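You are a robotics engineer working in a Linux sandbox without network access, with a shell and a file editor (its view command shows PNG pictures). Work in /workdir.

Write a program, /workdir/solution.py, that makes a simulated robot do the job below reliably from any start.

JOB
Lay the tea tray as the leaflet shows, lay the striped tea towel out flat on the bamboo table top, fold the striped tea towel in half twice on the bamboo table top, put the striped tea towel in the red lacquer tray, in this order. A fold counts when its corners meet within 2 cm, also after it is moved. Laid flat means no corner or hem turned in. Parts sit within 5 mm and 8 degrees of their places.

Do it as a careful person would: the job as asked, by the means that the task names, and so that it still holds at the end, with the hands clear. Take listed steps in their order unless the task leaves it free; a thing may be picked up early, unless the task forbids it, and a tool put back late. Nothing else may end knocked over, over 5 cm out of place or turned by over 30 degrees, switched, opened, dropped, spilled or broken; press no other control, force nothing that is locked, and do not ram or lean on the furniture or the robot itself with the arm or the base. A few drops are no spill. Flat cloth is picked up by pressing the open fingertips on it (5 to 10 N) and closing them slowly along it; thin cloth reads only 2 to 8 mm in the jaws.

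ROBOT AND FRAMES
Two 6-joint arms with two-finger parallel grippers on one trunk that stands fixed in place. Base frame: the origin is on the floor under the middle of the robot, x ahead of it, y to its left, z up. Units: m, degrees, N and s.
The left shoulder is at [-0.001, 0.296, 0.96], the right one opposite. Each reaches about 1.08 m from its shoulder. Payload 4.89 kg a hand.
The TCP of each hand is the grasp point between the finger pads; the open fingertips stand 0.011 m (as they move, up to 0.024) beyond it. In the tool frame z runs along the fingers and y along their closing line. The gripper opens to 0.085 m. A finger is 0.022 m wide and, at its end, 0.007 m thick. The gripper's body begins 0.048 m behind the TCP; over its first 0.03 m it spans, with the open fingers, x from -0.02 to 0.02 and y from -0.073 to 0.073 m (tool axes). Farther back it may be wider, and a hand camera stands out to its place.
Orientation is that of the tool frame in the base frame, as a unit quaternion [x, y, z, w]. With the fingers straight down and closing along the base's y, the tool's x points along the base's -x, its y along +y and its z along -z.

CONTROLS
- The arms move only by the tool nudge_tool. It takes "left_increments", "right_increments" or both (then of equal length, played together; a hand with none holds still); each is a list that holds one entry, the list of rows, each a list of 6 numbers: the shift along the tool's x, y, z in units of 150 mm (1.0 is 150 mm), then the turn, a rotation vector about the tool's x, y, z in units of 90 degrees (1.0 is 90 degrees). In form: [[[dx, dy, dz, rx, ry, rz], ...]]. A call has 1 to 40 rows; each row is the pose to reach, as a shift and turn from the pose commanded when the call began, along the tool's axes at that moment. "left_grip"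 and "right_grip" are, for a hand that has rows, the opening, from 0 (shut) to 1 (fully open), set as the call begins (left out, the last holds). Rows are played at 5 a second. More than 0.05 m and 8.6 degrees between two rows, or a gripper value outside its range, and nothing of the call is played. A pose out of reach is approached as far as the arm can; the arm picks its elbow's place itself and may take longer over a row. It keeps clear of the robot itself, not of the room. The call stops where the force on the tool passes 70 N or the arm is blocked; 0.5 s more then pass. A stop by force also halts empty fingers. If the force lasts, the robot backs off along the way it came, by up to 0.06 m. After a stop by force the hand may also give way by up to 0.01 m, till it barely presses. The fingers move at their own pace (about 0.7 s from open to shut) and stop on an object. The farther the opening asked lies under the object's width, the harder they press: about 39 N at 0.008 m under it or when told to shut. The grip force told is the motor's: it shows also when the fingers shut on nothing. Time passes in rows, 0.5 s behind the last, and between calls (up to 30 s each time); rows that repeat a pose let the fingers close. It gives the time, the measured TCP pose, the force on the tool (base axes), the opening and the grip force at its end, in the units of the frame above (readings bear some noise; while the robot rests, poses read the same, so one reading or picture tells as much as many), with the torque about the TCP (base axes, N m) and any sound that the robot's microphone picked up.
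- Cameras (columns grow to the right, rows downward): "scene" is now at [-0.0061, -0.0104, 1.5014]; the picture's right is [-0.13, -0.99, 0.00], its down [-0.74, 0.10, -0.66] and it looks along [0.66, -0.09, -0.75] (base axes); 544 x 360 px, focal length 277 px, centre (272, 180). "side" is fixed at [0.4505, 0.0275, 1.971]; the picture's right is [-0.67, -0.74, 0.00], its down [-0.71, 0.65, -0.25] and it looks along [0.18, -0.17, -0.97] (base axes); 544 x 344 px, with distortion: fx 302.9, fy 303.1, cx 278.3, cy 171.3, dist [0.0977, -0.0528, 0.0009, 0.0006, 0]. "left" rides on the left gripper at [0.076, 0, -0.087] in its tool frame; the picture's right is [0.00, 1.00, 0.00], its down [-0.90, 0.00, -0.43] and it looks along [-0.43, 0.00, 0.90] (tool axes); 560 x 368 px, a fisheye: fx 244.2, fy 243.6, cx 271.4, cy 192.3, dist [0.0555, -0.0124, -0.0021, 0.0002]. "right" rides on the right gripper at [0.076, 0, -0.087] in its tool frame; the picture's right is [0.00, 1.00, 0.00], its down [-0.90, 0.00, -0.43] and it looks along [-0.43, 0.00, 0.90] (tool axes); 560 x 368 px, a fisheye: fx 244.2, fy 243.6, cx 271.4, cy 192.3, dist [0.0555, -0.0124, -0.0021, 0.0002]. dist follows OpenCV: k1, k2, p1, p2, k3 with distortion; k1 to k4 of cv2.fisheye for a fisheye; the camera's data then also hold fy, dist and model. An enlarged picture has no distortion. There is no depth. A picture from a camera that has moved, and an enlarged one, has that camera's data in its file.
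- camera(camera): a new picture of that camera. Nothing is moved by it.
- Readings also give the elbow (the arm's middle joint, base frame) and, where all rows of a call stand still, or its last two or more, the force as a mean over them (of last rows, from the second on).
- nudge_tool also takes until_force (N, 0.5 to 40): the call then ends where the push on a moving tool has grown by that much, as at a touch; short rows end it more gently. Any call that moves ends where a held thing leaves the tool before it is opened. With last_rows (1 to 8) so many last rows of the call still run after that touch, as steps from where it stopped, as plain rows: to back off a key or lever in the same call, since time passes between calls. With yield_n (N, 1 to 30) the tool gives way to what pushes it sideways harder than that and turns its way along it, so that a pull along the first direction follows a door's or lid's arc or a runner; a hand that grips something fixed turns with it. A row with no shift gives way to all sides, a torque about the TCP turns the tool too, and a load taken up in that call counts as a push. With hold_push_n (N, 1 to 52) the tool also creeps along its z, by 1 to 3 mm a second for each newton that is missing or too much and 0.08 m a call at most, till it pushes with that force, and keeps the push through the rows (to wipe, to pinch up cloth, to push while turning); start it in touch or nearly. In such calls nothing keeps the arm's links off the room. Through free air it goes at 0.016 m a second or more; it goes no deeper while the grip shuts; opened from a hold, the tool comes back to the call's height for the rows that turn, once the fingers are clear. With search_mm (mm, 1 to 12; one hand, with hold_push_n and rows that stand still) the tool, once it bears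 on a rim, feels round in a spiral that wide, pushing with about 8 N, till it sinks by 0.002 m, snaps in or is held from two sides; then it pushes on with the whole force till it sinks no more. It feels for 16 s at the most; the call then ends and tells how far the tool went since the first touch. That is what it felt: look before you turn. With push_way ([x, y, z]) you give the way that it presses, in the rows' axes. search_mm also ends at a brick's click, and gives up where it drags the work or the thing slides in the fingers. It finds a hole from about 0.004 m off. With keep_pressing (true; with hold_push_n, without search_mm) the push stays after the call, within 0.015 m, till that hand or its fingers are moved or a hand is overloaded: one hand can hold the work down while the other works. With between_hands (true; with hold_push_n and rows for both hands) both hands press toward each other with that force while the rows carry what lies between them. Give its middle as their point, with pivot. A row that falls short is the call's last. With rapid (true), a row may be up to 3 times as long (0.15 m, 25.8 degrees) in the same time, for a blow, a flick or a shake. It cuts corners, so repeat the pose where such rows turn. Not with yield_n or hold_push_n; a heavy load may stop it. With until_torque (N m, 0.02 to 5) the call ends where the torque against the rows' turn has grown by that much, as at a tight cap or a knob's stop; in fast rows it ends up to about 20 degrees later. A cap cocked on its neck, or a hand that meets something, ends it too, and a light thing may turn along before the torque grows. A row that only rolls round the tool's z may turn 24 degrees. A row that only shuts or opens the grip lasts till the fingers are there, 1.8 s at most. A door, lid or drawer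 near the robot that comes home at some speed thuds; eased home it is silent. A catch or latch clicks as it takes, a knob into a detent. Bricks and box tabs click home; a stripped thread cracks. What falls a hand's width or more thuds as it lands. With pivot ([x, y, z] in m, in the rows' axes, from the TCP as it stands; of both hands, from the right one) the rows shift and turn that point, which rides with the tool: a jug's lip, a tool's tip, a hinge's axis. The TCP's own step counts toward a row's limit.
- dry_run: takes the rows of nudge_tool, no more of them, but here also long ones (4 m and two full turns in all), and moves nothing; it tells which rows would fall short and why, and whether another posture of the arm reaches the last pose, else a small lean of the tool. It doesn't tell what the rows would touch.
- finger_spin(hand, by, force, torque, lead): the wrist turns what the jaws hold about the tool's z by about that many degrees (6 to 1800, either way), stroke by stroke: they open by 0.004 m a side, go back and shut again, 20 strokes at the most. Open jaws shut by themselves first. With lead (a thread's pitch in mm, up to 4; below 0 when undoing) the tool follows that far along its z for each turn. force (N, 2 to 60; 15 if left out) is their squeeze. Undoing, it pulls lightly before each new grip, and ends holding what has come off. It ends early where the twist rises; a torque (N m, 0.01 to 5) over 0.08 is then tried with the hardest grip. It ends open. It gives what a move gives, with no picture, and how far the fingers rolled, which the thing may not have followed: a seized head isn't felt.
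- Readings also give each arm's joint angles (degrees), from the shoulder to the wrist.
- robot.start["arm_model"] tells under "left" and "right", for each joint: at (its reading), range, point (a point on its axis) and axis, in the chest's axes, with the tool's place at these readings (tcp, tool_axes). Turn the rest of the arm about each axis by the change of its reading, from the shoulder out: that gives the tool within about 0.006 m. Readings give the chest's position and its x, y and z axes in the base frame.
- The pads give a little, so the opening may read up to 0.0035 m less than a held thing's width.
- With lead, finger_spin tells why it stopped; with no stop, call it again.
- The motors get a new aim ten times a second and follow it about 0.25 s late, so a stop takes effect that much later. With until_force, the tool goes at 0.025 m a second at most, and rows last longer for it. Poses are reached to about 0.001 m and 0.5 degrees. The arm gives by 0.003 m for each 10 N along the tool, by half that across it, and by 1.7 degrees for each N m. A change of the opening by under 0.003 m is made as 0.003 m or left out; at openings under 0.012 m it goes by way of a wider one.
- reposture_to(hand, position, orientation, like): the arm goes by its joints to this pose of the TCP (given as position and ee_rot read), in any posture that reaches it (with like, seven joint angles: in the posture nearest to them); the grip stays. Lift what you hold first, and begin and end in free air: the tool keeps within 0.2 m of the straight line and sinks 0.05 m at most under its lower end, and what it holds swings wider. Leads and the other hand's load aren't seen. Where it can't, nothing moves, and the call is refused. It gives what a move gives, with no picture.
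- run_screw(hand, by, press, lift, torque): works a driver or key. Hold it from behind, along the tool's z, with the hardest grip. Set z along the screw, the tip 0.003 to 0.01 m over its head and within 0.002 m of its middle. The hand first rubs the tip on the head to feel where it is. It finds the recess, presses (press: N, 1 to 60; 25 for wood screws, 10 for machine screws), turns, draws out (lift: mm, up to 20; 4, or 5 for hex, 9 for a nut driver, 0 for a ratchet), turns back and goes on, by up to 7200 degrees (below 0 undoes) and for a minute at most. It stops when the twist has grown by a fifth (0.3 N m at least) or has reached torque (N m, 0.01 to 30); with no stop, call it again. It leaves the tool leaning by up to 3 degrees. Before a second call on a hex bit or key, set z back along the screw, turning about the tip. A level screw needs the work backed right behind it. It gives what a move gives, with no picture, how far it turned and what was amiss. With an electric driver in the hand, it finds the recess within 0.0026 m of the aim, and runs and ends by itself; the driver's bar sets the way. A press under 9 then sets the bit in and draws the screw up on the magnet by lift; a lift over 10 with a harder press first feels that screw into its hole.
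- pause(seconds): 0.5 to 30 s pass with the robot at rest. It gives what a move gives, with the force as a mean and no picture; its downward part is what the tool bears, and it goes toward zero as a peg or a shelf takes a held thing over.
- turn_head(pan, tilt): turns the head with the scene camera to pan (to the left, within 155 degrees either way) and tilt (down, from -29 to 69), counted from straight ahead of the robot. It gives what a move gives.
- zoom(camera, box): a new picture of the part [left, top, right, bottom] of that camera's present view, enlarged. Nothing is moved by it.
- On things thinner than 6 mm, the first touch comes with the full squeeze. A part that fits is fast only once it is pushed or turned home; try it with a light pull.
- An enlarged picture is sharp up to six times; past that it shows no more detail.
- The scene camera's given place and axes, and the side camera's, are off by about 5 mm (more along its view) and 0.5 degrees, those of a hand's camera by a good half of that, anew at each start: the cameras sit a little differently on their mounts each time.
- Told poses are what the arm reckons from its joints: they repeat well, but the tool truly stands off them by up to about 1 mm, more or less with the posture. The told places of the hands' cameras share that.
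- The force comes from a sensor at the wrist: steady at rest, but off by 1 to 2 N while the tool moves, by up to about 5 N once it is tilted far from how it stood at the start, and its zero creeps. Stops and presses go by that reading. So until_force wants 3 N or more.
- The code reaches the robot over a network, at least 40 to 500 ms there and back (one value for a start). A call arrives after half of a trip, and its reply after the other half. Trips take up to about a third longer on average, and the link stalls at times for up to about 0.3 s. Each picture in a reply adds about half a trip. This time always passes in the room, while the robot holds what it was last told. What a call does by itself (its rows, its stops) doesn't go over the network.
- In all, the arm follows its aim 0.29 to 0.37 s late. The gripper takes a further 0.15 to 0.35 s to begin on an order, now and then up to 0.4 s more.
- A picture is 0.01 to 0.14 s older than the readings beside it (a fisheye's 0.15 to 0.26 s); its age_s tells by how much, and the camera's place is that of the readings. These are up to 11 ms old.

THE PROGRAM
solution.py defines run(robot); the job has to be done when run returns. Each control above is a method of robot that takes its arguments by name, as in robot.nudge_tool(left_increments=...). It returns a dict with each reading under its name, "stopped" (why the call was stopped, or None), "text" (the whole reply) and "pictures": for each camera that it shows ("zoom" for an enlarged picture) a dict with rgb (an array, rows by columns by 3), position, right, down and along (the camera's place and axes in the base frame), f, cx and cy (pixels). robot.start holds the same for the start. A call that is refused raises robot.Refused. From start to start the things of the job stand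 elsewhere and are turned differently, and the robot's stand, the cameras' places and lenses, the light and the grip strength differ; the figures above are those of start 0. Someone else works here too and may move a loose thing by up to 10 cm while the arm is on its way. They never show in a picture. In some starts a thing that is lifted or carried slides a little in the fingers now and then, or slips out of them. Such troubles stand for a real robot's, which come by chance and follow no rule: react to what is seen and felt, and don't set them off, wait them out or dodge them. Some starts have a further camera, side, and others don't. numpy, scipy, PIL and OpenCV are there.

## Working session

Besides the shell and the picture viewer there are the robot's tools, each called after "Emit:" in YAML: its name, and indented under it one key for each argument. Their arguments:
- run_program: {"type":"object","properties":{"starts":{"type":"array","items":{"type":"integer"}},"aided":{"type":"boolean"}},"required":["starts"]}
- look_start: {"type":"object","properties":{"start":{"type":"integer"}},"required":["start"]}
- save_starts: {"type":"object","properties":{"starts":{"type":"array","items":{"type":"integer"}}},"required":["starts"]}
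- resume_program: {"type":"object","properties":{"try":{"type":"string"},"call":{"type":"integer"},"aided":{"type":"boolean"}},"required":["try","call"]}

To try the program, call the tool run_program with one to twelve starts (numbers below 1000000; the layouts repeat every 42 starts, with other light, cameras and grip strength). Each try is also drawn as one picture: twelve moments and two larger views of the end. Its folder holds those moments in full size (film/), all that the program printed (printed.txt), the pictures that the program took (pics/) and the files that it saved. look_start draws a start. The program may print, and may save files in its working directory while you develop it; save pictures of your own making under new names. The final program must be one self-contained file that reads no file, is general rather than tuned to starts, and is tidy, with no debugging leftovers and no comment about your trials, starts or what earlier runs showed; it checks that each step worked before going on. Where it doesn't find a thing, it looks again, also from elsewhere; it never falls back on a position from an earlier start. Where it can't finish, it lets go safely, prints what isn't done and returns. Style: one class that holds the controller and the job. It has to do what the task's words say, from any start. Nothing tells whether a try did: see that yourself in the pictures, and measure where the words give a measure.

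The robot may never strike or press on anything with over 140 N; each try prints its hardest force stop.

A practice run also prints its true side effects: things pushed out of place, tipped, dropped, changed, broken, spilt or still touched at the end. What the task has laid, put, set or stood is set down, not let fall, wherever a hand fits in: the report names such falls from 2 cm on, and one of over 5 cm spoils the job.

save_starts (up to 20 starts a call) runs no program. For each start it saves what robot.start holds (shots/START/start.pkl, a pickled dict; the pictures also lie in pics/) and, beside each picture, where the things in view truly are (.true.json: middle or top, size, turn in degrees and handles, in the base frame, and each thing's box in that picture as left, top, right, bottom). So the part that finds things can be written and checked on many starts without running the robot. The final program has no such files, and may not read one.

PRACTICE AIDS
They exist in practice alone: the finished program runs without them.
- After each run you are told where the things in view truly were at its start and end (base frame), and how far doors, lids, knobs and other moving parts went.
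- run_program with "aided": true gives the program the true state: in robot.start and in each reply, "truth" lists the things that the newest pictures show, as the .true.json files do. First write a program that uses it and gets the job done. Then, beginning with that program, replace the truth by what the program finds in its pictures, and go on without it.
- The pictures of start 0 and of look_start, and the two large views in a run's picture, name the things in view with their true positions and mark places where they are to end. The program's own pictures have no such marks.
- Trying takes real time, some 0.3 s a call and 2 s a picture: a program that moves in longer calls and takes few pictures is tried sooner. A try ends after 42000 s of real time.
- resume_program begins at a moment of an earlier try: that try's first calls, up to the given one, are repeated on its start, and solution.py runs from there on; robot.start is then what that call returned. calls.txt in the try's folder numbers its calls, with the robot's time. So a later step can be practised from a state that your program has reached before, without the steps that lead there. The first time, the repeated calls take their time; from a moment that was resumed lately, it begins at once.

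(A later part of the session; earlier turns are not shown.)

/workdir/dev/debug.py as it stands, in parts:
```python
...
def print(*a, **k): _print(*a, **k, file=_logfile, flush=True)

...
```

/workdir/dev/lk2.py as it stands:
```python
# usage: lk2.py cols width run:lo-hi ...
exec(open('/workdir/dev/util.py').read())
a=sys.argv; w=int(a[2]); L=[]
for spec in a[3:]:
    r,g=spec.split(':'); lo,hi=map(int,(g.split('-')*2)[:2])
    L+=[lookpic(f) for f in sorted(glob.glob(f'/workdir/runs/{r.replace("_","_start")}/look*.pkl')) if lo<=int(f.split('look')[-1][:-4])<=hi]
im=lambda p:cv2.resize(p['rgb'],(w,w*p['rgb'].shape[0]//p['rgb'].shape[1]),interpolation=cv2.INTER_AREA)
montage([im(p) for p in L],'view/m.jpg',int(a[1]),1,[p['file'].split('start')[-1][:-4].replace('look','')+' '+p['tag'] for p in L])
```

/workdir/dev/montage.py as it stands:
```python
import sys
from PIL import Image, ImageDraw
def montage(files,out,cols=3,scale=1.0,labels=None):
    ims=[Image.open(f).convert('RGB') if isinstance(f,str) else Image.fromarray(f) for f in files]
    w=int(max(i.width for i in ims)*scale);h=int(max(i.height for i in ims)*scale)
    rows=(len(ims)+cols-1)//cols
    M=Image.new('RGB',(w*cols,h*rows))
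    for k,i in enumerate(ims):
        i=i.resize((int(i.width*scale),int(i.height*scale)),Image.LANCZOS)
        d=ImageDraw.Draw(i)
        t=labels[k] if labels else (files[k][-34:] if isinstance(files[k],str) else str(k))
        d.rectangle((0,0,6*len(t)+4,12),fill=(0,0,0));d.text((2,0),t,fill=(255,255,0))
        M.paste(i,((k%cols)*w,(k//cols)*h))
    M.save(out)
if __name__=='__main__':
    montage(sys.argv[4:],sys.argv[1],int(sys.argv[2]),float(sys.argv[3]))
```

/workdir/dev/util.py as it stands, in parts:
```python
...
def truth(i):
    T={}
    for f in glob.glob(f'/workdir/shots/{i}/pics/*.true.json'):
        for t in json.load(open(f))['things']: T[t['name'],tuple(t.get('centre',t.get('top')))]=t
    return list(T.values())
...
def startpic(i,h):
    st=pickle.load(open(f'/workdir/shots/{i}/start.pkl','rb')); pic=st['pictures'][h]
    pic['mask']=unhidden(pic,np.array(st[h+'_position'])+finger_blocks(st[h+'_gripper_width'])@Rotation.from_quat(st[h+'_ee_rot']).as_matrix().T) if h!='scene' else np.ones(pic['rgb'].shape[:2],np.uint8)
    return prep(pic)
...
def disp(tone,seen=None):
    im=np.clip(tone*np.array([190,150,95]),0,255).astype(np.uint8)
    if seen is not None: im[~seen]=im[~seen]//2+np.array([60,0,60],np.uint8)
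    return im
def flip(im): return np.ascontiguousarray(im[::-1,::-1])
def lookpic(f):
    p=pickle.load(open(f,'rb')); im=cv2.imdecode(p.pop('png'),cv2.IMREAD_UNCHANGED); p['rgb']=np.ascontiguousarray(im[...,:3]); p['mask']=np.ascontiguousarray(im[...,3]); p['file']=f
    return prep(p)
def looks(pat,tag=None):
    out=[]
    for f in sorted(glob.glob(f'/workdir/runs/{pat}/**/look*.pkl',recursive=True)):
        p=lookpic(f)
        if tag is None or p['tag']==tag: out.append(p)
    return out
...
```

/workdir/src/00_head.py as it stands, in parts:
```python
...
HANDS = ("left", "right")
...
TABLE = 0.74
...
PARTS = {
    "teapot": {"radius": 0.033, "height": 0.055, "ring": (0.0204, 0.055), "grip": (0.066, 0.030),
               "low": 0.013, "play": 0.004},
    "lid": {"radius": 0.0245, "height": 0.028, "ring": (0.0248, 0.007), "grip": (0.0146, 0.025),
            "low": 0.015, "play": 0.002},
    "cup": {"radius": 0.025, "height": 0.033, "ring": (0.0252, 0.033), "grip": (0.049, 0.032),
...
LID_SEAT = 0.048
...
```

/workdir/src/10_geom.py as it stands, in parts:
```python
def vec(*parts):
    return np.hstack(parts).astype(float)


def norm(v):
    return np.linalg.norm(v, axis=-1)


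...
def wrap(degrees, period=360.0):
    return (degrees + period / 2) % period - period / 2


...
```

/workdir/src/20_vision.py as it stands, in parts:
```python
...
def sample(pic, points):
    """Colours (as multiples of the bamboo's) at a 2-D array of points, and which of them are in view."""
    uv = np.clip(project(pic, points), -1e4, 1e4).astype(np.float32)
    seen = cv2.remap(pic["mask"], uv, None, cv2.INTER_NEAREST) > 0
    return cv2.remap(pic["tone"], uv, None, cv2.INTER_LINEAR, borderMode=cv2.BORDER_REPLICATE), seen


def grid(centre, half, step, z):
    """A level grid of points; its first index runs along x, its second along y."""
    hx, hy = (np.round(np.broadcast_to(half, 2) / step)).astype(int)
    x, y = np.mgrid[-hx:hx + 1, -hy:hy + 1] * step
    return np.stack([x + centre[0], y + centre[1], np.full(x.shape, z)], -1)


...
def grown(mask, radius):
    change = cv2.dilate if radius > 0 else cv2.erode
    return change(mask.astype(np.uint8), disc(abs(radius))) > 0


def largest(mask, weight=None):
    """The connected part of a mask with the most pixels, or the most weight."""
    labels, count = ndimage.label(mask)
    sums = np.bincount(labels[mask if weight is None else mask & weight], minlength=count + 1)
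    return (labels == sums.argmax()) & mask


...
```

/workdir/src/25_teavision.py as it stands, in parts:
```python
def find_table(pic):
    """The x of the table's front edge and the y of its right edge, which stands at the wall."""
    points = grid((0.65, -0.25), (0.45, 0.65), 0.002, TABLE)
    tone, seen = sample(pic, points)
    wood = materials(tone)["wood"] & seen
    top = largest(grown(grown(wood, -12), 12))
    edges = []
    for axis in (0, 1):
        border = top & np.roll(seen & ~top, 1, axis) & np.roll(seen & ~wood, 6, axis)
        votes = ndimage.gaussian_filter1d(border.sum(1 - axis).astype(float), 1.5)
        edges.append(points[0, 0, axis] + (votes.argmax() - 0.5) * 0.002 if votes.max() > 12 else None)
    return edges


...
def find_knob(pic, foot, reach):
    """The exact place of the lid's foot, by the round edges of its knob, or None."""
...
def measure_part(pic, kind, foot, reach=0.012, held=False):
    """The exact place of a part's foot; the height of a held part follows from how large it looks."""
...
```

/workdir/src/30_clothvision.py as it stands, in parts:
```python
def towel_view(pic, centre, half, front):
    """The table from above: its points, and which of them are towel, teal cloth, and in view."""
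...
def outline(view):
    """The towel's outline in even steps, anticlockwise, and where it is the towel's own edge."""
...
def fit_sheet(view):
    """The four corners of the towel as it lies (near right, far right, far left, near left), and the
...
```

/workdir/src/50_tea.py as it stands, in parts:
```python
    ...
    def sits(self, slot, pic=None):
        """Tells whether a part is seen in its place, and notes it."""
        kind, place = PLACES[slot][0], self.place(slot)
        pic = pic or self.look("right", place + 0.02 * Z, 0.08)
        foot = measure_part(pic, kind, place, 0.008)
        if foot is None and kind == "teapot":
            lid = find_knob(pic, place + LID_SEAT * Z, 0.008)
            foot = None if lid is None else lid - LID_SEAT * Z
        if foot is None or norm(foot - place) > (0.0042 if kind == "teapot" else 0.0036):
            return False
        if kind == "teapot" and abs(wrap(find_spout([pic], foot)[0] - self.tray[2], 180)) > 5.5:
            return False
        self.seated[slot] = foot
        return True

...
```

View /workdir/view/m.jpg

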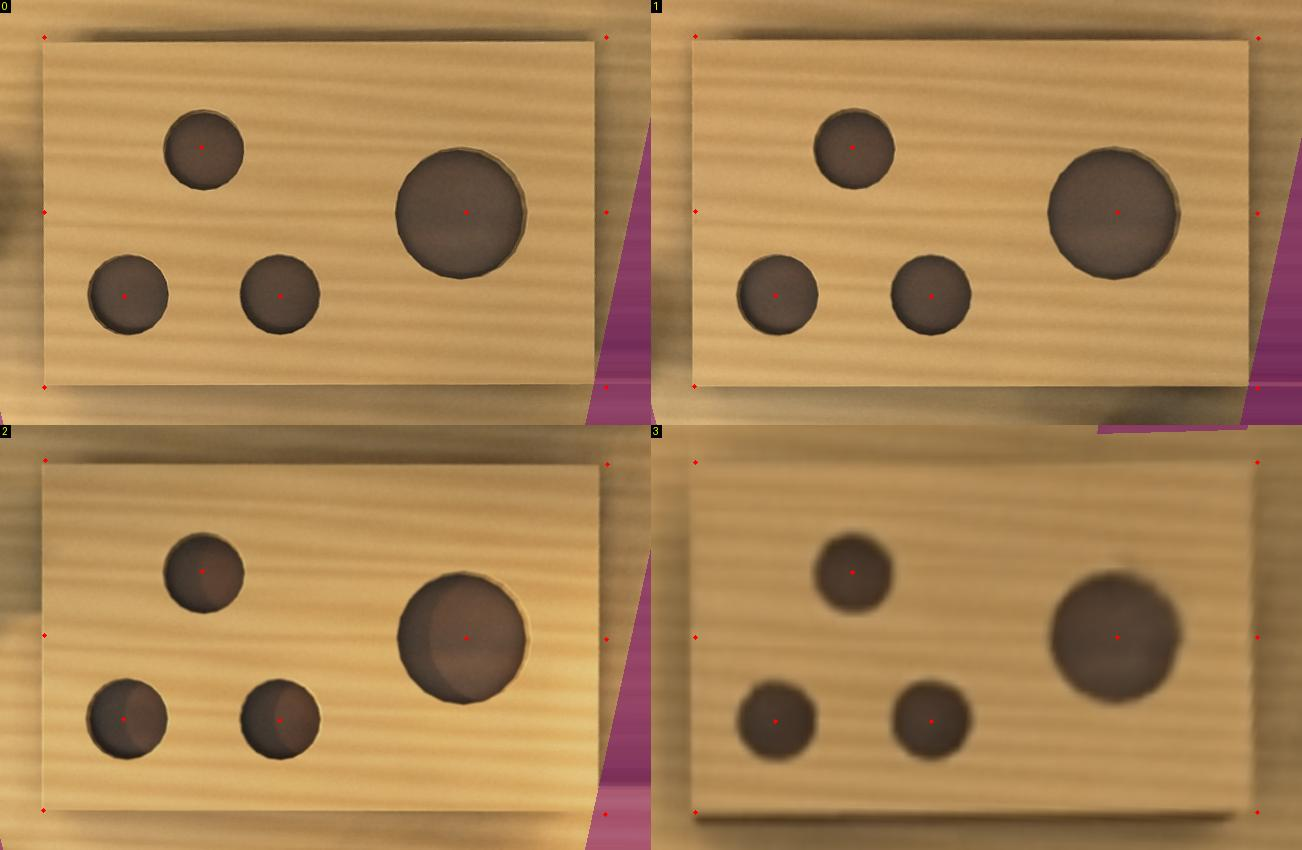

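```bash
cd /workdir && cat dev/ed.py && cat > /tmp/ed1.py <<'E'
exec(open('/workdir/dev/ed.py').read())
import re
p='/workdir/src/25_teavision.py'; s=open(p).read()
s=s.replace("""    top = largest(grown(grown(wood, -12), 12))
""","""    top = largest(grown(grown(grown(wood, 1), -10), 9))
""").replace("""        border = top & np.roll(seen & ~top, 1, axis) & np.roll(seen & ~wood, 6, axis)
""","""        border = top & (np.cumsum(top, axis) == 1) & np.roll(seen & ~wood, 6, axis)
""")
open(p,'w').write(s)
p='/workdir/src/50_tea.py'; s=open(p).read()
old=s[s.index("        foot = measure_part(pic, kind, place, 0.008)\n        if foot is None and kind"):s.index("        if kind == \"teapot\" and abs(wrap(find_spout")]
s=s.replace(old,"""        foot, play = measure_part(pic, kind, place, 0.008), max(PARTS[kind]["play"], 0.0036)
        if foot is None and kind == "teapot":
            lid, play = find_knob(pic, place + LID_SEAT * Z, 0.01), 2 * play
            foot = None if lid is None else lid - LID_SEAT * Z
        if foot is None or norm(foot - place) > play:
            return False
""")
open(p,'w').write(s)
E
python3 /tmp/ed1.py; cat > dev/t28.py <<'E'
exec(open('/workdir/dev/util.py').read())
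def tr(i):
    t=[t for t in truth(i) if 'table' in t['name']][0]['top']; return t[0]-.345,t[1]-.465
E=lambda p,i:[None if a is None else round(1000*(a-b)) for a,b in zip(find_table(p),tr(i))]
for i in range(32): print(i,[E(startpic(i,h),i) for h in HANDS],end='; ')
print()
for d in sorted(glob.glob('runs/01[23]_start*')):
    i=int(d.split('start')[1]); L=[lookpic(f) for f in sorted(glob.glob(d+'/look00*.pkl'))[:2]]
    print(d,[E(p,i) for p in L])
E
python3 dev/t28.py; python3 dev/sum.py 013
```

```text
def sub(f,a,b,new):
    f='/workdir/src/'+f; s=open(f).read(); i=s.index(a); j=s.index(b,i) if b else len(s); open(f,'w').write(s[:i]+new+s[j:])
def rep(f,a,b):
    f='/workdir/src/'+f; s=open(f).read(); assert s.count(a)==1,(a,s.count(a)); open(f,'w').write(s.replace(a,b))
0 [[-6, -4], [-8, 0]]; 1 [[-8, -2], [-6, 2]]; 2 [[-2, -8], [-8, None]]; == 013_start0  {'corner': 0.042, 'fold': 0.042, 'hands': ('left', 'right'), 'carry': 0.06, 'attempts': 5} [117|293s|966
   97  open 0.23  False ([104, 212, 145, 192], 0.0163) area 0.223
   117  p4.0/3.2 ENDS t332 ! the towel's corner is no longer there. open 0.21  False None area 0.000
   END  ValueError: zero-size array to reduction operation maximum which has no identity
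== 013_start1  {'corner': 0.054, 'fold': 0.042, 'hands': ['left'], 'carry': 0.08, 'attempts': 5} [226|491s|2738
   97  open 0.24  False ([93, 233, 179, 155], 0.0263) area 0.236
   127  p3.6/3.6 ENDS t329 p10.8 t245 open 0.73  False ([328, 290, 328, 186], 0.0164) area 0.725
   144  p6.7/3.6 t262 FAR open 0.86  False ([318, 270, 317, 297], 0.0272) area 0.861
   163  p3.1/10.3 t260 NEAR open 0.87  False ([312, 295, 315, 295], 0.0138) area 0.881
   182  p2.4/3.1 t263 NEAR open 0.79  False ([285, 297, 283, 296], 0.0134) area 0.801
   195  p2.4/2.4 open 0.46 FOLD1 25 74  False ([331, 149, 333, 144], 0.0315) area 0.907
   208  p2.9/4.3 open 0.28 FOLD2 115[ 54 112  17]  False ([189, 189, 184, 139], 0.0192) area 1.159
   226  p10.1 open 0.23 FOLD2 160[ 65 160  11]  False ([189, 200, 133, 142], 0.034) area 0.985
   END  RuntimeError: the towel came to lie untidily in the tray
== 013_start3  {'corner': 0.042, 'fold': 0.042, 'hands': ('left', 'right'), 'carry': 0.06, 'attempts': 5} [239|581s|3245
   109  open 0.26  False ([109, 220, 205, 154], 0.0182) area 0.248
   139  p4.0/2.7 ENDS t368 p2.7 t230 open 0.77  False ([343, 264, 254, 295], 0.0263) area 0.783
   158  p2.7/2.7 t258 NEAR open 0.91  False ([326, 292, 323, 299], 0.0039) area 0.917
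   177  p3.6/2.4 t262 NEAR open 0.83  False ([296, 294, 295, 300], 0.0025) area 0.839
   196  p4.8/6.0 t263 NEAR open 0.76  False ([252, 296, 294, 298], 0.0053) area 0.775
   209  p5.2/2.0 open 0.4 FOLD1 11 12  False ([290, 143, 292, 148], 0.0107) area 0.813
   222  p4.4/3.6 open 0.34 FOLD2 234[ 49 229   6]  False ([203, 245, 164, 165], 0.0202) area 1.322
   239  p5.6/6.8 open 0.31 FOLD2 248[ 79 235  11]  False ([188, 278, 163, 163], 0.0267) area 1.263
   END  RuntimeError: the towel came to lie untidily in the tray
== 013_start4  {'corner': 0.042, 'fold': 0.06, 'hands': ('left', 'right'), 'carry': 0.08, 'attempts': 5} [158|349s|1854
   97  open 0.21  False ([113, 191, 144, 167], 0.0217) area 0.208
   126  p2.8/7.7 ENDS t318 p5.9 ! the towel is not in the fingers. open 0.2  False None area 0.198
   142  p5.6/8.4 ENDS t183 ! the towel shows no corner. open 0.22  False ([128, 257, 82, 204], 0.0342) area 0.202
   158  p4.6/2.4 ENDS t363 ! the towel shows no corner. open 0.33  False None area 0.000
   END  ValueError: zero-size array to reduction operation maximum which has no identity
== 013_start5  {'corner': 0.042, 'fold': 0.06, 'hands': ['left'], 'carry': 0.06, 'attempts': 5} [265|576s|3092
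   131  open 0.24  False ([74, 166, 227, 202], 0.0319) area 0.225
   151  p2.4/3.2 ENDS t330 ! the towel's corner is no longer there. open 0.47  False ([209, 147, 206, 371], 0.02) area 0.425
   171  p2.0/2.4 ENDS t361 ! the towel's corner is no longer there. open 0.51  False ([266, 202, 133, 444], 0.0618) area 0.448
   191  p2.8/2.0 ENDS t373 ! the towel's corner is no longer there. open 0.47  False ([248, 98, 229, 424], 0.0125) area 0.400
   221  p2.4/2.0 ENDS t368 p1.6 t261 open 0.8  False ([266, 275, 322, 296], 0.0283) area 0.801
   234  p3.6/4.4 open 0.41 FOLD1 32 52  False ([301, 142, 326, 141], 0.0269) area 0.823
   247  p6.8/3.6 open 0.23 FOLD2 54[31 47 13]  False ([150, 156, 157, 161], 0.0224) area 0.913
   265  p4.0 open 0.2 FOLD2 99[49 86 15]  False ([177, 206, 116, 139], 0.0532) area 0.843
   END  RuntimeError: the towel came to lie untidily in the tray
== 013_start6  {'corner': 0.054, 'fold': 0.042, 'hands': ('left', 'right'), 'carry': 0.06, 'attempts': 5} [0|0s|0
   END  RuntimeError: the right hand can't reach [0.74 0.46 1.07]
== 013_start7  {'corner': 0.054, 'fold': 0.042, 'hands': ['left'], 'carry': 0.08, 'attempts': 5} [223|476s|2661
   97  open 0.27  False ([83, 254, 194, 190], 0.032) area 0.267
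   113  p3.2/2.8 ENDS t238 ! the towel shows no corner. open 0.84  False ([262, 352, 261, 325], 0.0198) area 0.845
   143  p16.8/2.8 ENDS t396 p11.2 t242 open 0.82  False ([339, 252, 299, 298], 0.0377) area 0.830
   162  p8.8/11.2 t257 NEAR open 0.84  False ([315, 286, 301, 294], 0.008) area 0.853
   179  p11.2/10.8 t262 FAR open 0.87  False ([324, 292, 312, 293], 0.0094) area 0.889
   192  p2.4/4.8 open 0.43 FOLD1 5 19  False ([326, 139, 320, 149], 0.0137) area 0.894
   205  p2.4/6.0 open 0.29 FOLD2 63[56 46 16]  False ([192, 180, 197, 147], 0.0185) area 1.178
   223  p10.8 open 0.21 FOLD2 82[80 35  6]  False ([158, 145, 171, 144], 0.0264) area 0.873
   END  RuntimeError: the towel came to lie untidily in the tray
== 013_start8  {'corner': 0.054, 'fold': 0.06, 'hands': ['left'], 'carry': 0.06, 'attempts': 5} [162|296s|623
   END  RuntimeError: the teapot could not be set in its place
== 013_start9  {'corner': 0.054, 'fold': 0.042, 'hands': ['left'], 'carry': 0.08, 'attempts': 5} [237|537s|3112
   97  open 0.23  False ([110, 228, 171, 158], 0.0201) area 0.232
   127  p3.6/2.9 ENDS t366 p6.7 t236 open 0.41  False ([275, 63, 245, 453], 0.0348) area 0.408
   157  p7.2/2.4 ENDS t386 p11.2 t238 open 0.76  False ([326, 248, 264, 299], 0.0411) area 0.768
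   176  p10.3/3.2 t254 NEAR open 0.89  False ([333, 297, 307, 290], 0.0166) area 0.892
   193  p2.9/10.3 t256 FAR open 0.88  False ([322, 292, 307, 294], 0.0095) area 0.882
   206  p3.2/4.3 open 0.48 FOLD1 15 40  False ([321, 148, 341, 160], 0.0232) area 0.961
   219  p2.4/2.4 open 0.29 FOLD2 71[69 50  0]  False ([191, 149, 198, 157], 0.0131) area 1.148
   237  p8.9 open 0.21 FOLD2 67[54 52  0]  False ([139, 157, 137, 162], 0.0132) area 0.855
   END  RuntimeError: the towel came to lie untidily in the tray
== 013_start13  {'corner': 0.042, 'fold': 0.06, 'hands': ('left', 'right'), 'carry': 0.08, 'attempts': 5} [225|501s|2756
   97  open 0.22  False ([110, 217, 161, 160], 0.022) area 0.220
   127  p5.9/2.9 ENDS t329 p2.9 t230 open 0.73  False ([342, 278, 226, 292], 0.0274) area 0.749
   146  p2.4/3.3 t261 NEAR open 0.88  False ([306, 296, 328, 296], 0.0039) area 0.893
   163  p2.9/2.9 t261 FAR open 0.91  False ([329, 297, 330, 293], 0.0083) area 0.928
   182  p2.9/2.4 t262 NEAR open 0.92  False ([318, 298, 329, 297], 0.006) area 0.919
   195  p7.9/4.0 open 0.47 FOLD1 10 20  False ([318, 141, 358, 157], 0.0134) area 0.945
   208  p5.5/9.2 open 0.29 FOLD2 90[43 79 14]  False ([146, 226, 210, 153], 0.0538) area 1.178
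   225  p9.7/12.3 open 0.25 FOLD2 85[36 82 13]  False ([120, 214, 173, 180], 0.0411) area 1.018
   END  RuntimeError: the towel came to lie untidily in the tray
== 013_start17  {'corner': 0.042, 'fold': 0.06, 'hands': ('left', 'right'), 'carry': 0.06, 'attempts': 5} [199|512s|2618
   101  open 0.23  False ([102, 245, 171, 160], 0.0244) area 0.239
   117  p6.8/4.0 ENDS t257 ! the towel shows no corner. open 0.81  False ([265, 355, 245, 321], 0.034) area 0.820
   137  p3.2/2.0 ENDS t400 ! the towel's corner is no longer there. open 0.46  False ([132, 193, 241, 390], 0.0472) area 0.424
   167  p2.0/3.2 ENDS t349 p6.0 t215 open 0.68  False ([295, 230, 343, 211], 0.0327) area 0.677
   186  p4.4/4.4 t172 NEAR open 0.75  False ([327, 260, 348, 211], 0.0142) area 0.754
   199  p2.8/4.4 open 0.5 FOLD1 35 53  False None area 0.973
   END  TypeError: 'NoneType' object is not subscriptable
== 013_start21  {'corner': 0.042, 'fold': 0.042, 'hands': ('left', 'right'), 'carry': 0.08, 'attempts': 5} [251|580s|3291
   112  open 0.23  False ([112, 238, 144, 157], 0.0193) area 0.227
   142  p1.5/2.8 ENDS t192 p2.8 t253 open 0.59  False ([297, 331, 211, 201], 0.0238) area 0.587
   172  p2.8/2.5 ENDS t417 p2.8 t243 open 0.87  False ([306, 259, 360, 292], 0.0364) area 0.870
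   191  p2.8/1.9 t243 NEAR open 0.93  False ([345, 295, 319, 294], 0.0092) area 0.934
   208  p2.5/2.8 t259 FAR open 0.93  False ([322, 295, 348, 296], 0.0098) area 0.941
   221  p3.7/3.1 open 0.47 FOLD1 28 43  False ([338, 150, 342, 147], 0.0073) area 0.964
   234  p3.1/4.7 open 0.27 FOLD2 64[52 51  3]  False ([186, 158, 197, 147], 0.0163) area 1.093
   251  p7.1/10.5 open 0.2 FOLD2 62[55 37 16]  False ([127, 146, 168, 159], 0.0113) area 0.857
   END  RuntimeError: the towel came to lie untidily in the trayTraceback (most recent call last):
  File "/workdir/dev/t28.py", line 5, in <module>
    for i in range(32): print(i,[E(startpic(i,h),i) for h in HANDS],end='; ')
                                 ~^^^^^^^^^^^^^^^^^
  File "/workdir/dev/t28.py", line 4, in <lambda>
    E=lambda p,i:[None if a is None else round(1000*(a-b)) for a,b in zip(find_table(p),tr(i))]
                                                                                        ~~^^^
  File "/workdir/dev/t28.py", line 3, in tr
    t=[t for t in truth(i) if 'table' in t['name']][0]['top']; return t[0]-.345,t[1]-.465
      ~~~~~~~~~~~~~~~~~~~~~~~~~~~~~~~~~~~~~~~~~~~~~^^^
IndexError: list index out of range
```

```bash
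cd /workdir && cat > dev/t28.py <<'E'
exec(open('/workdir/dev/util.py').read())
def E(p):
    f,w=find_table(p); return (None if f is None else round(1000*f), None if w is None else round(1000*w))
for i in range(32): print(i,[E(startpic(i,h)) for h in HANDS],end='; ')
print()
for d in sorted(glob.glob('runs/01[23]_start*')):
    L=[lookpic(f) for f in sorted(glob.glob(d+'/look00*.pkl'))[:2]]
    print(d[5:],[E(p) for p in L],end='; ')
E
python3 dev/t28.py; python3 dev/lk2.py 6 330 013_5:131-221
```

```text
0 [(483, -589), (481, -585)]; 1 [(431, -587), (433, -583)]; 2 [(437, -593), (431, None)]; 3 [(383, -635), (377, -637)]; 4 [(439, -581), (431, -585)]; 5 [(531, -695), (517, None)]; 6 [(531, -693), (501, None)]; 7 [(435, -581), (433, -589)]; 8 [(433, -687), (425, None)]; 9 [(439, -591), (441, -593)]; 10 [(435, -585), (427, None)]; 11 [(437, -589), (429, None)]; 12 [(435, -587), (429, -585)]; 13 [(387, -643), (387, -639)]; 14 [(489, -637), (485, -635)]; 15 [(435, -567), (433, -593)]; 16 [(437, None), (427, -589)]; 17 [(529, -639), (529, -637)]; 18 [(435, -629), (433, -641)]; 19 [(485, -641), (475, -637)]; 20 [(487, -643), (475, None)]; 21 [(None, -695), (333, -687)]; 22 [(435, -599), (437, -591)]; 23 [(483, -625), (475, None)]; 24 [(383, -589), (385, -591)]; 25 [(433, -581), (429, -589)]; 26 [(533, -651), (519, None)]; 27 [(431, -685), (427, -685)]; 28 [(487, -629), (475, None)]; 29 [(387, -641), (381, None)]; 30 [(437, -591), (431, -585)]; 31 [(535, -629), (517, None)]; 
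012_start0 [(491, -585), (493, -585)]; 012_start1 [(433, -583), (435, -583)]; 012_start13 [(391, -637), (389, -637)]; 012_start17 [(535, -635), (529, -635)]; 012_start21 [(339, -687), (337, -687)]; 012_start24 [(383, -589), (383, -589)]; 012_start5 [(531, -693), (533, -693)]; 012_start8 [(435, -681), (435, -685)]; 013_start0 [(491, -585), (493, -585)]; 013_start1 [(433, -583), (435, -583)]; 013_start13 [(389, -637), (389, -637)]; 013_start17 [(535, -635), (529, -635)]; 013_start21 [(339, -687), (337, -687)]; 013_start3 [(383, -635), (383, -635)]; 013_start4 [(435, -585), (435, -585)]; 013_start5 [(531, -693), (533, -693)]; 013_start6 [(535, -691)]; 013_start7 [(437, -591), (439, -589)]; 013_start8 [(435, -681), (435, -685)]; 013_start9 [(443, -591), (443, -591)]; 
```

View /workdir/view/m.jpg

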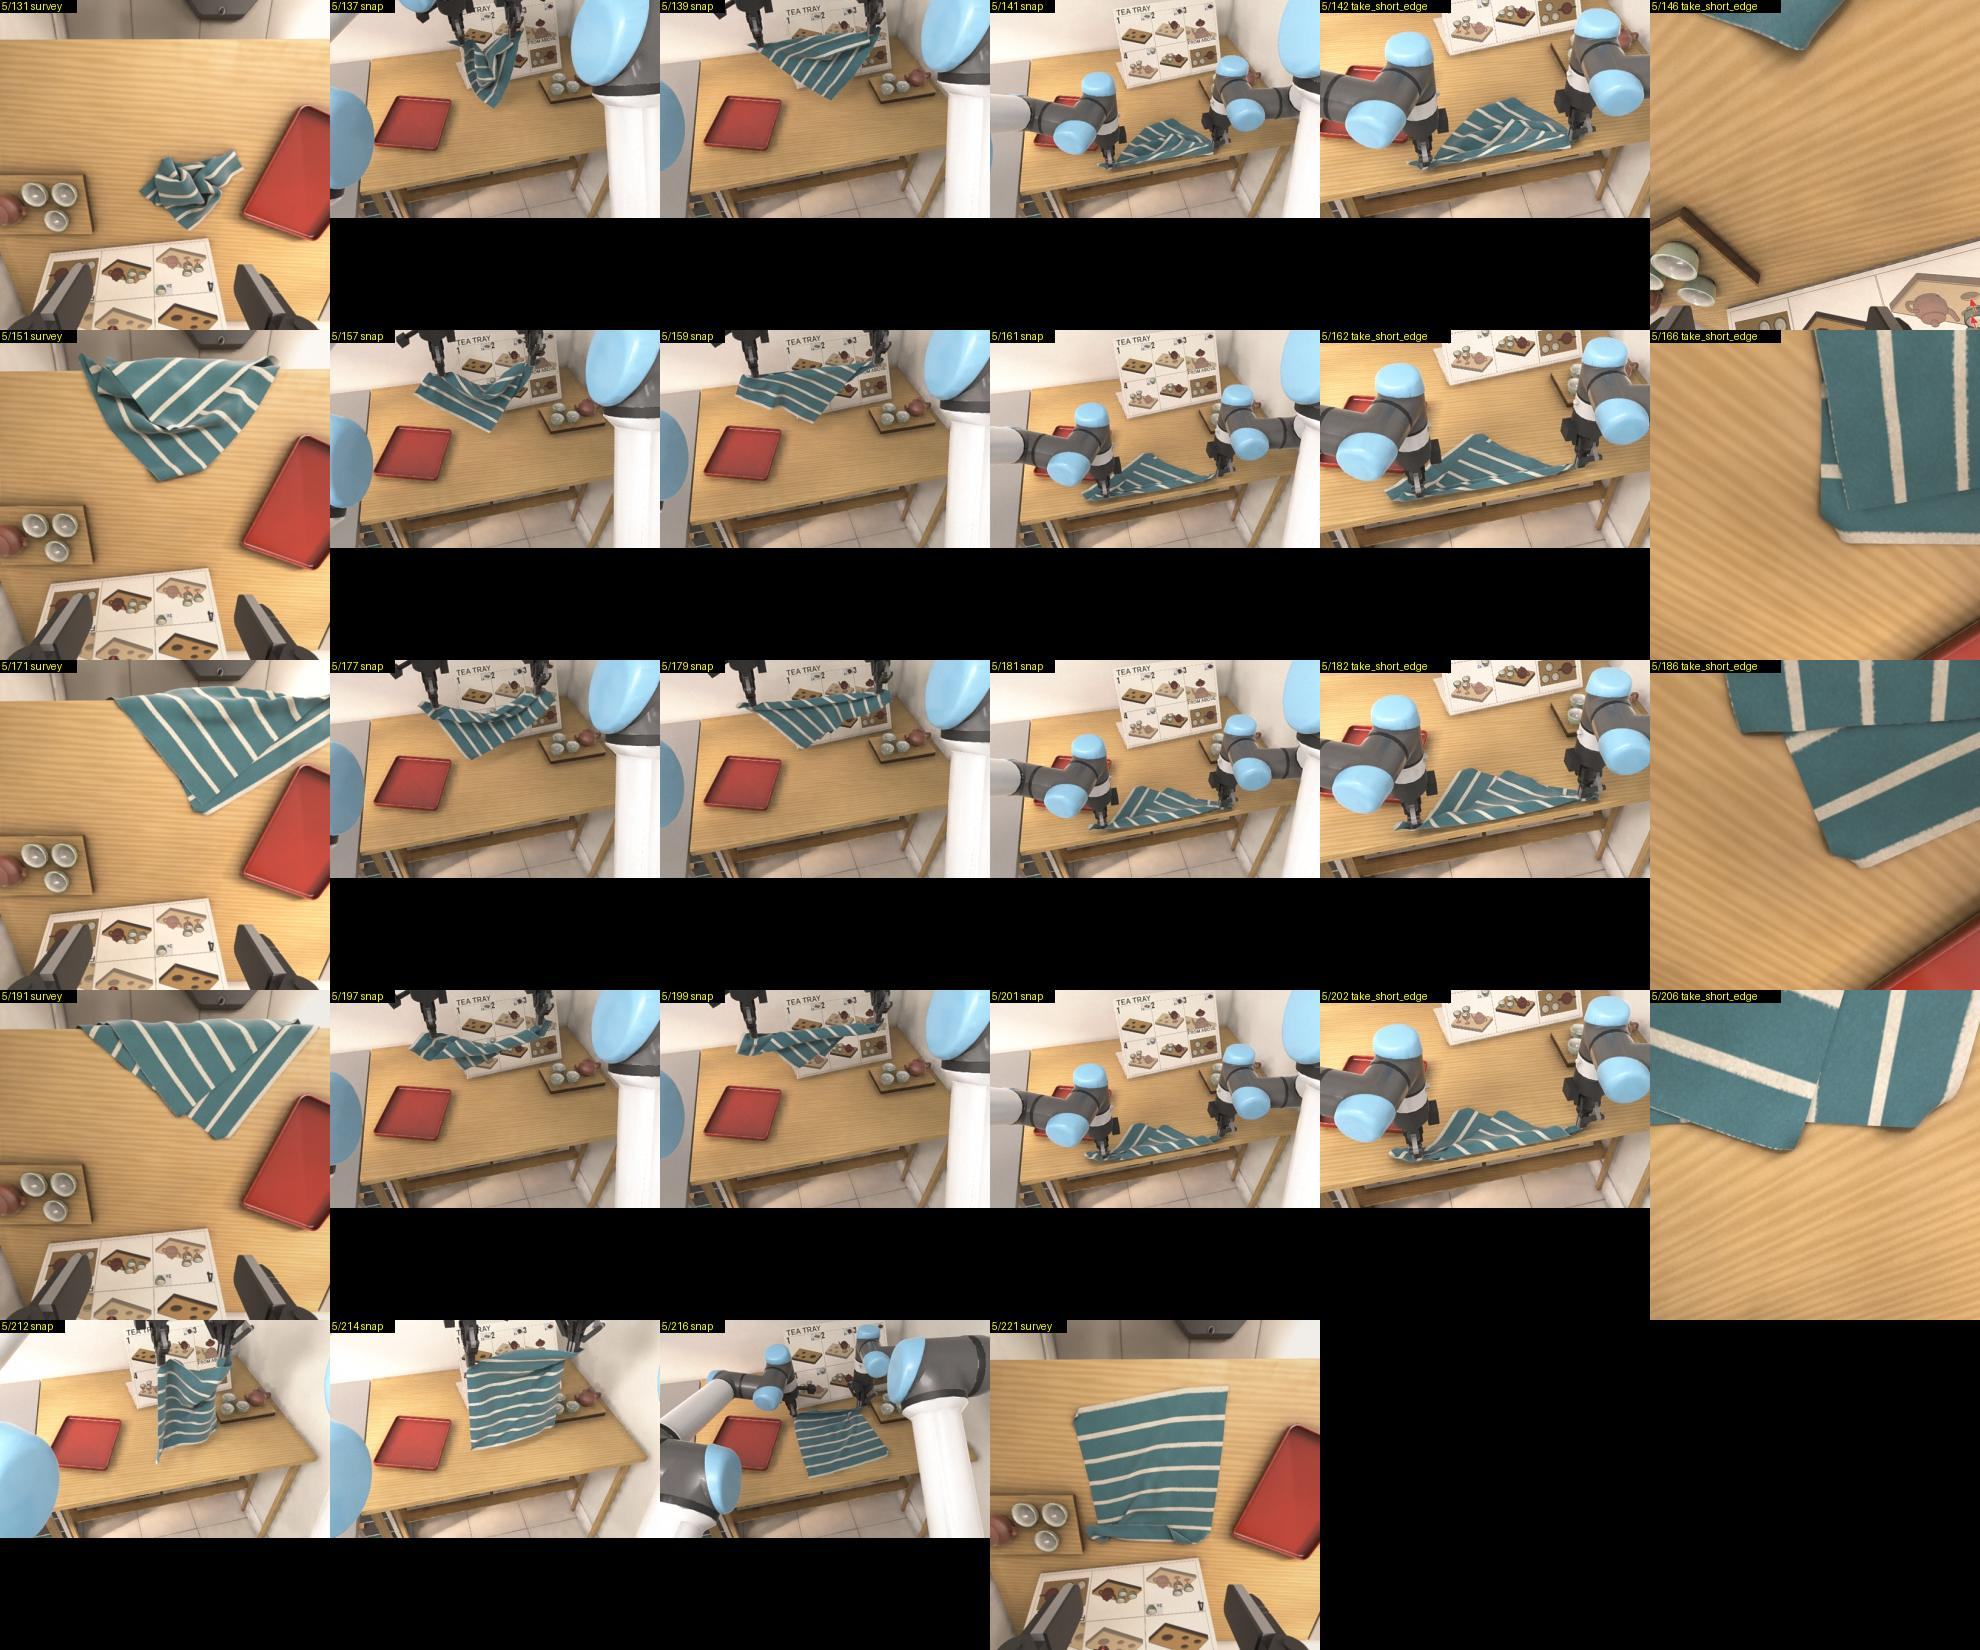

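```bash
cd /workdir
cat > dev/cor.py <<'E'
# corner crops of open surveys: cor.py 'RUN*' maxper
exec(open('/workdir/dev/util.py').read())
ims=[];names=[];cnt={}
for p in looks(sys.argv[1],'survey'):
    t=p['truth']['striped tea towel'][0]; d=p['file'].split('start')[-1].split('/')[0]
    if t['lies_open']<.67 or cnt.get(d,0)>=int(sys.argv[2]): continue
    cnt[d]=cnt.get(d,0)+1
    for k,c in enumerate(t['own_corners']):
        tone,seen=sample(p,grid(c,.04,.0005,TABLE+.002)); im=flip(disp(tone,seen)); cv2.circle(im,(80,80),2,(255,0,0),-1)
        ims.append(im); names.append('%s/%s c%d z%d'%(d,p['file'][-7:-4],k,1000*(c[2]-TABLE)))
montage(ims,'view/m.jpg',12,1,names)
E
python3 dev/cor.py '013*' 3
```

```text
(no output)
```

View /workdir/view/m.jpg

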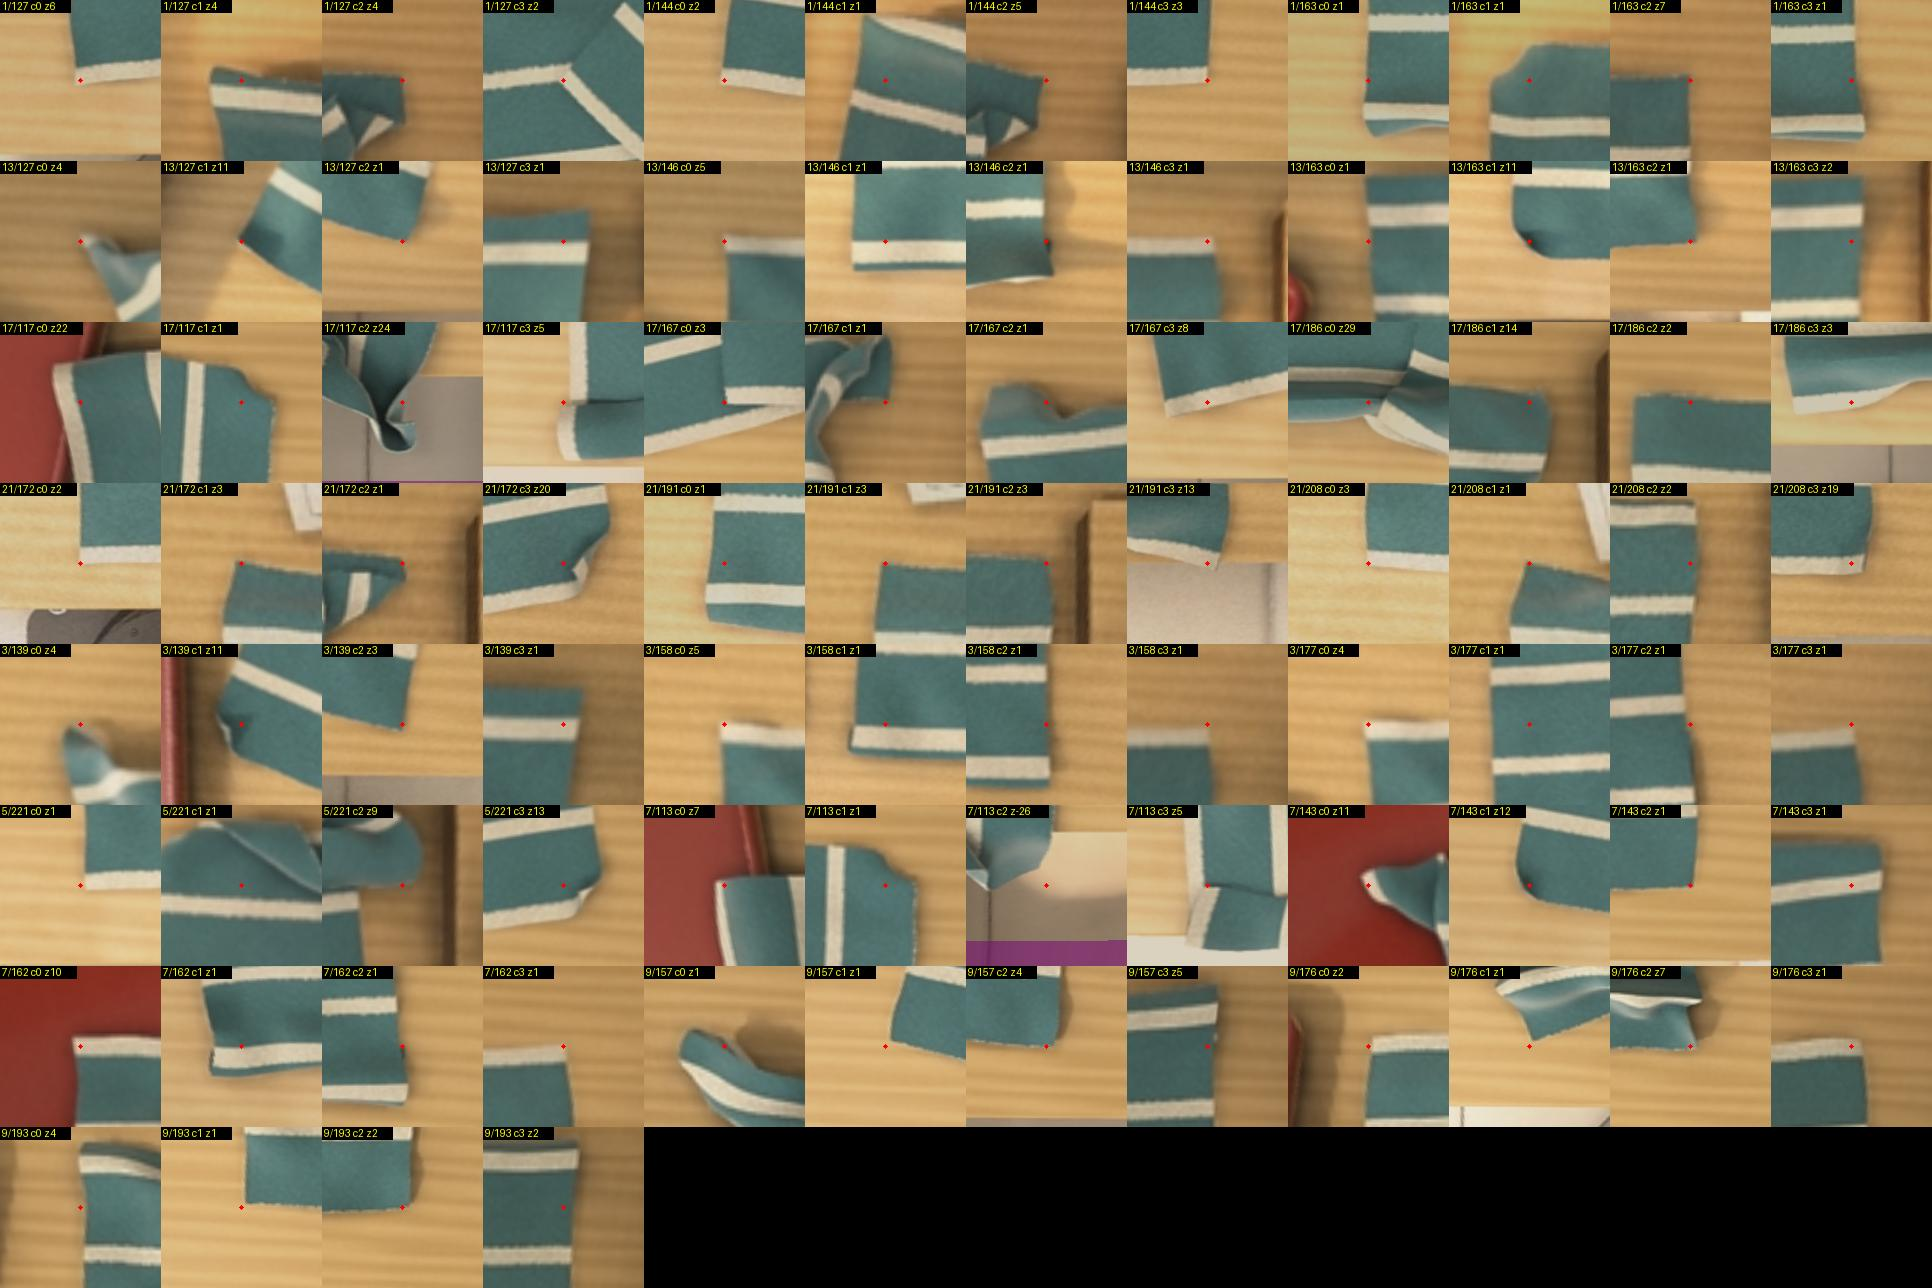

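```bash
cd /workdir && cat > dev/t29.py <<'E'
exec(open('/workdir/dev/util.py').read())
for d in sorted(glob.glob('runs/013_start*')):
    fs=sorted(glob.glob(d+'/state*.pkl'))
    if fs:
        s=pickle.load(open(fs[-1],'rb')); print(d[9:],'F %.3f W %.3f back %.3f lane %.3f'%(s['front'],s['wall'],s['back']-s['front'],s['lane']-s['wall']),s['red_tray'][0]-(s['front'],s['wall']),round(s['red_tray'][1]))
for p in looks('01[36]*','survey')+looks('020*','survey'):
    t=p['truth']['striped tea towel'][0]
    if t['lies_open']<.86: continue
    s=pickle.load(open(sorted(glob.glob(p['file'].rsplit('/',1)[0]+'/state*.pkl'))[-1],'rb'))
    v=towel_view(p,vec(s['front']+.2,s['lane']),.31,s['front']); c,u=fit_sheet(v); line,_=outline(v); T=np.array(t['own_corners'])
    print(p['file'][14:],[(round(1000*norm(line-q).min(),1),round(1000*norm(T[:,:2]-q).min()),round(1000*(T[norm(T[:,:2]-q).argmin(),2]-TABLE))) for q in c])
p=lookpic('runs/013_start5/look131.pkl'); s=pickle.load(open('runs/013_start5/state131.pkl','rb')); q=lookpic('runs/013_start5/look141.pkl'); ims=[]
for a in (15,25,35,45):
    u,y=np.mgrid[-.03:.35:.001,-.65:0:.001]
    P=np.stack([s['back']+.015+u*np.sin(np.radians(a)),y,TABLE+u*np.cos(np.radians(a))],-1)
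    ims.append(flip(disp(sample(p,P)[0])//2+disp(sample(q,P)[0])//2))
montage(ims,'view/m.jpg',2,1)
E
python3 dev/t29.py | sed 's/np.float64//g'
```

```text
start0 F 0.485 W -0.589 back 0.450 lane 0.460 [0.1489 0.7671] 1
start1 F 0.435 W -0.587 back 0.441 lane 0.473 [0.3055 0.7991] -5
start13 F 0.389 W -0.643 back 0.409 lane 0.443 [0.2317 0.7667] -24
start17 F 0.535 W -0.641 back 0.436 lane 0.461 [0.2522 0.7871] -12
start21 F 0.335 W -0.689 back 0.396 lane 0.450 [0.2233 0.7578] -8
start3 F 0.383 W -0.639 back 0.440 lane 0.462 [0.1612 0.7688] 2
start4 F 0.433 W -0.589 back 0.412 lane 0.467 [0.2865 0.7869] -5
start5 F 0.535 W -0.693 back 0.393 lane 0.447 [0.245  0.7691] -20
start7 F 0.435 W -0.591 back 0.450 lane 0.463 [0.3109 0.622 ] 82
start9 F 0.435 W -0.593 back 0.450 lane 0.468 [0.2661 0.791 ] -8
013_start1/look144.pkl [((5.6), 7, 3), ((0.9), 30, 5), ((1.7), 31, 1), ((7.8), 8, 2)]
013_start1/look163.pkl [((3.2), 26, 1), ((1.3), 2, 7), ((13.8), 24, 1), ((0.6), 23, 1)]
013_start13/look146.pkl [((1.1), 19, 1), ((2.1), 4, 1), ((1.2), 2, 5), ((2.0), 22, 1)]
013_start13/look163.pkl [((4.7), 5, 1), ((3.1), 28, 2), ((1.3), 32, 1), ((8.3), 11, 11)]
013_start13/look182.pkl [((6.0), 27, 1), ((2.7), 4, 1), ((1.6), 2, 1), ((3.6), 22, 1)]
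013_start21/look172.pkl [((8.9), 23, 20), ((0.1), 36, 1), ((4.0), 7, 3), ((10.3), 9, 2)]
013_start21/look191.pkl [((1.0), 11, 13), ((3.9), 4, 3), ((0.5), 3, 3), ((1.0), 29, 1)]
013_start21/look208.pkl [((5.3), 10, 19), ((0.7), 26, 2), ((2.6), 11, 1), ((5.1), 5, 3)]
013_start3/look158.pkl [((0.6), 29, 1), ((2.4), 5, 1), ((1.2), 3, 5), ((0.7), 21, 1)]
013_start7/look179.pkl [((4.7), 4, 1), ((0.3), 30, 3), ((0.8), 36, 5), ((9.4), 15, 12)]
013_start9/look176.pkl [((1.6), 2, 7), ((2.8), 5, 1), ((6.2), 4, 2), ((2.6), 25, 1)]
013_start9/look193.pkl [((5.0), 5, 2), ((0.5), 32, 2), ((4.0), 22, 4), ((2.2), 3, 1)]
016_start3/look156.pkl [((4.1), 6, 4), ((2.3), 6, 1), ((0.7), 2, 3), ((10.1), 20, 8)]
020_start3/look163.pkl [((3.2), 5, 4), ((2.1), 7, 1), ((1.1), 2, 3), ((3.1), 9, 10)]
```

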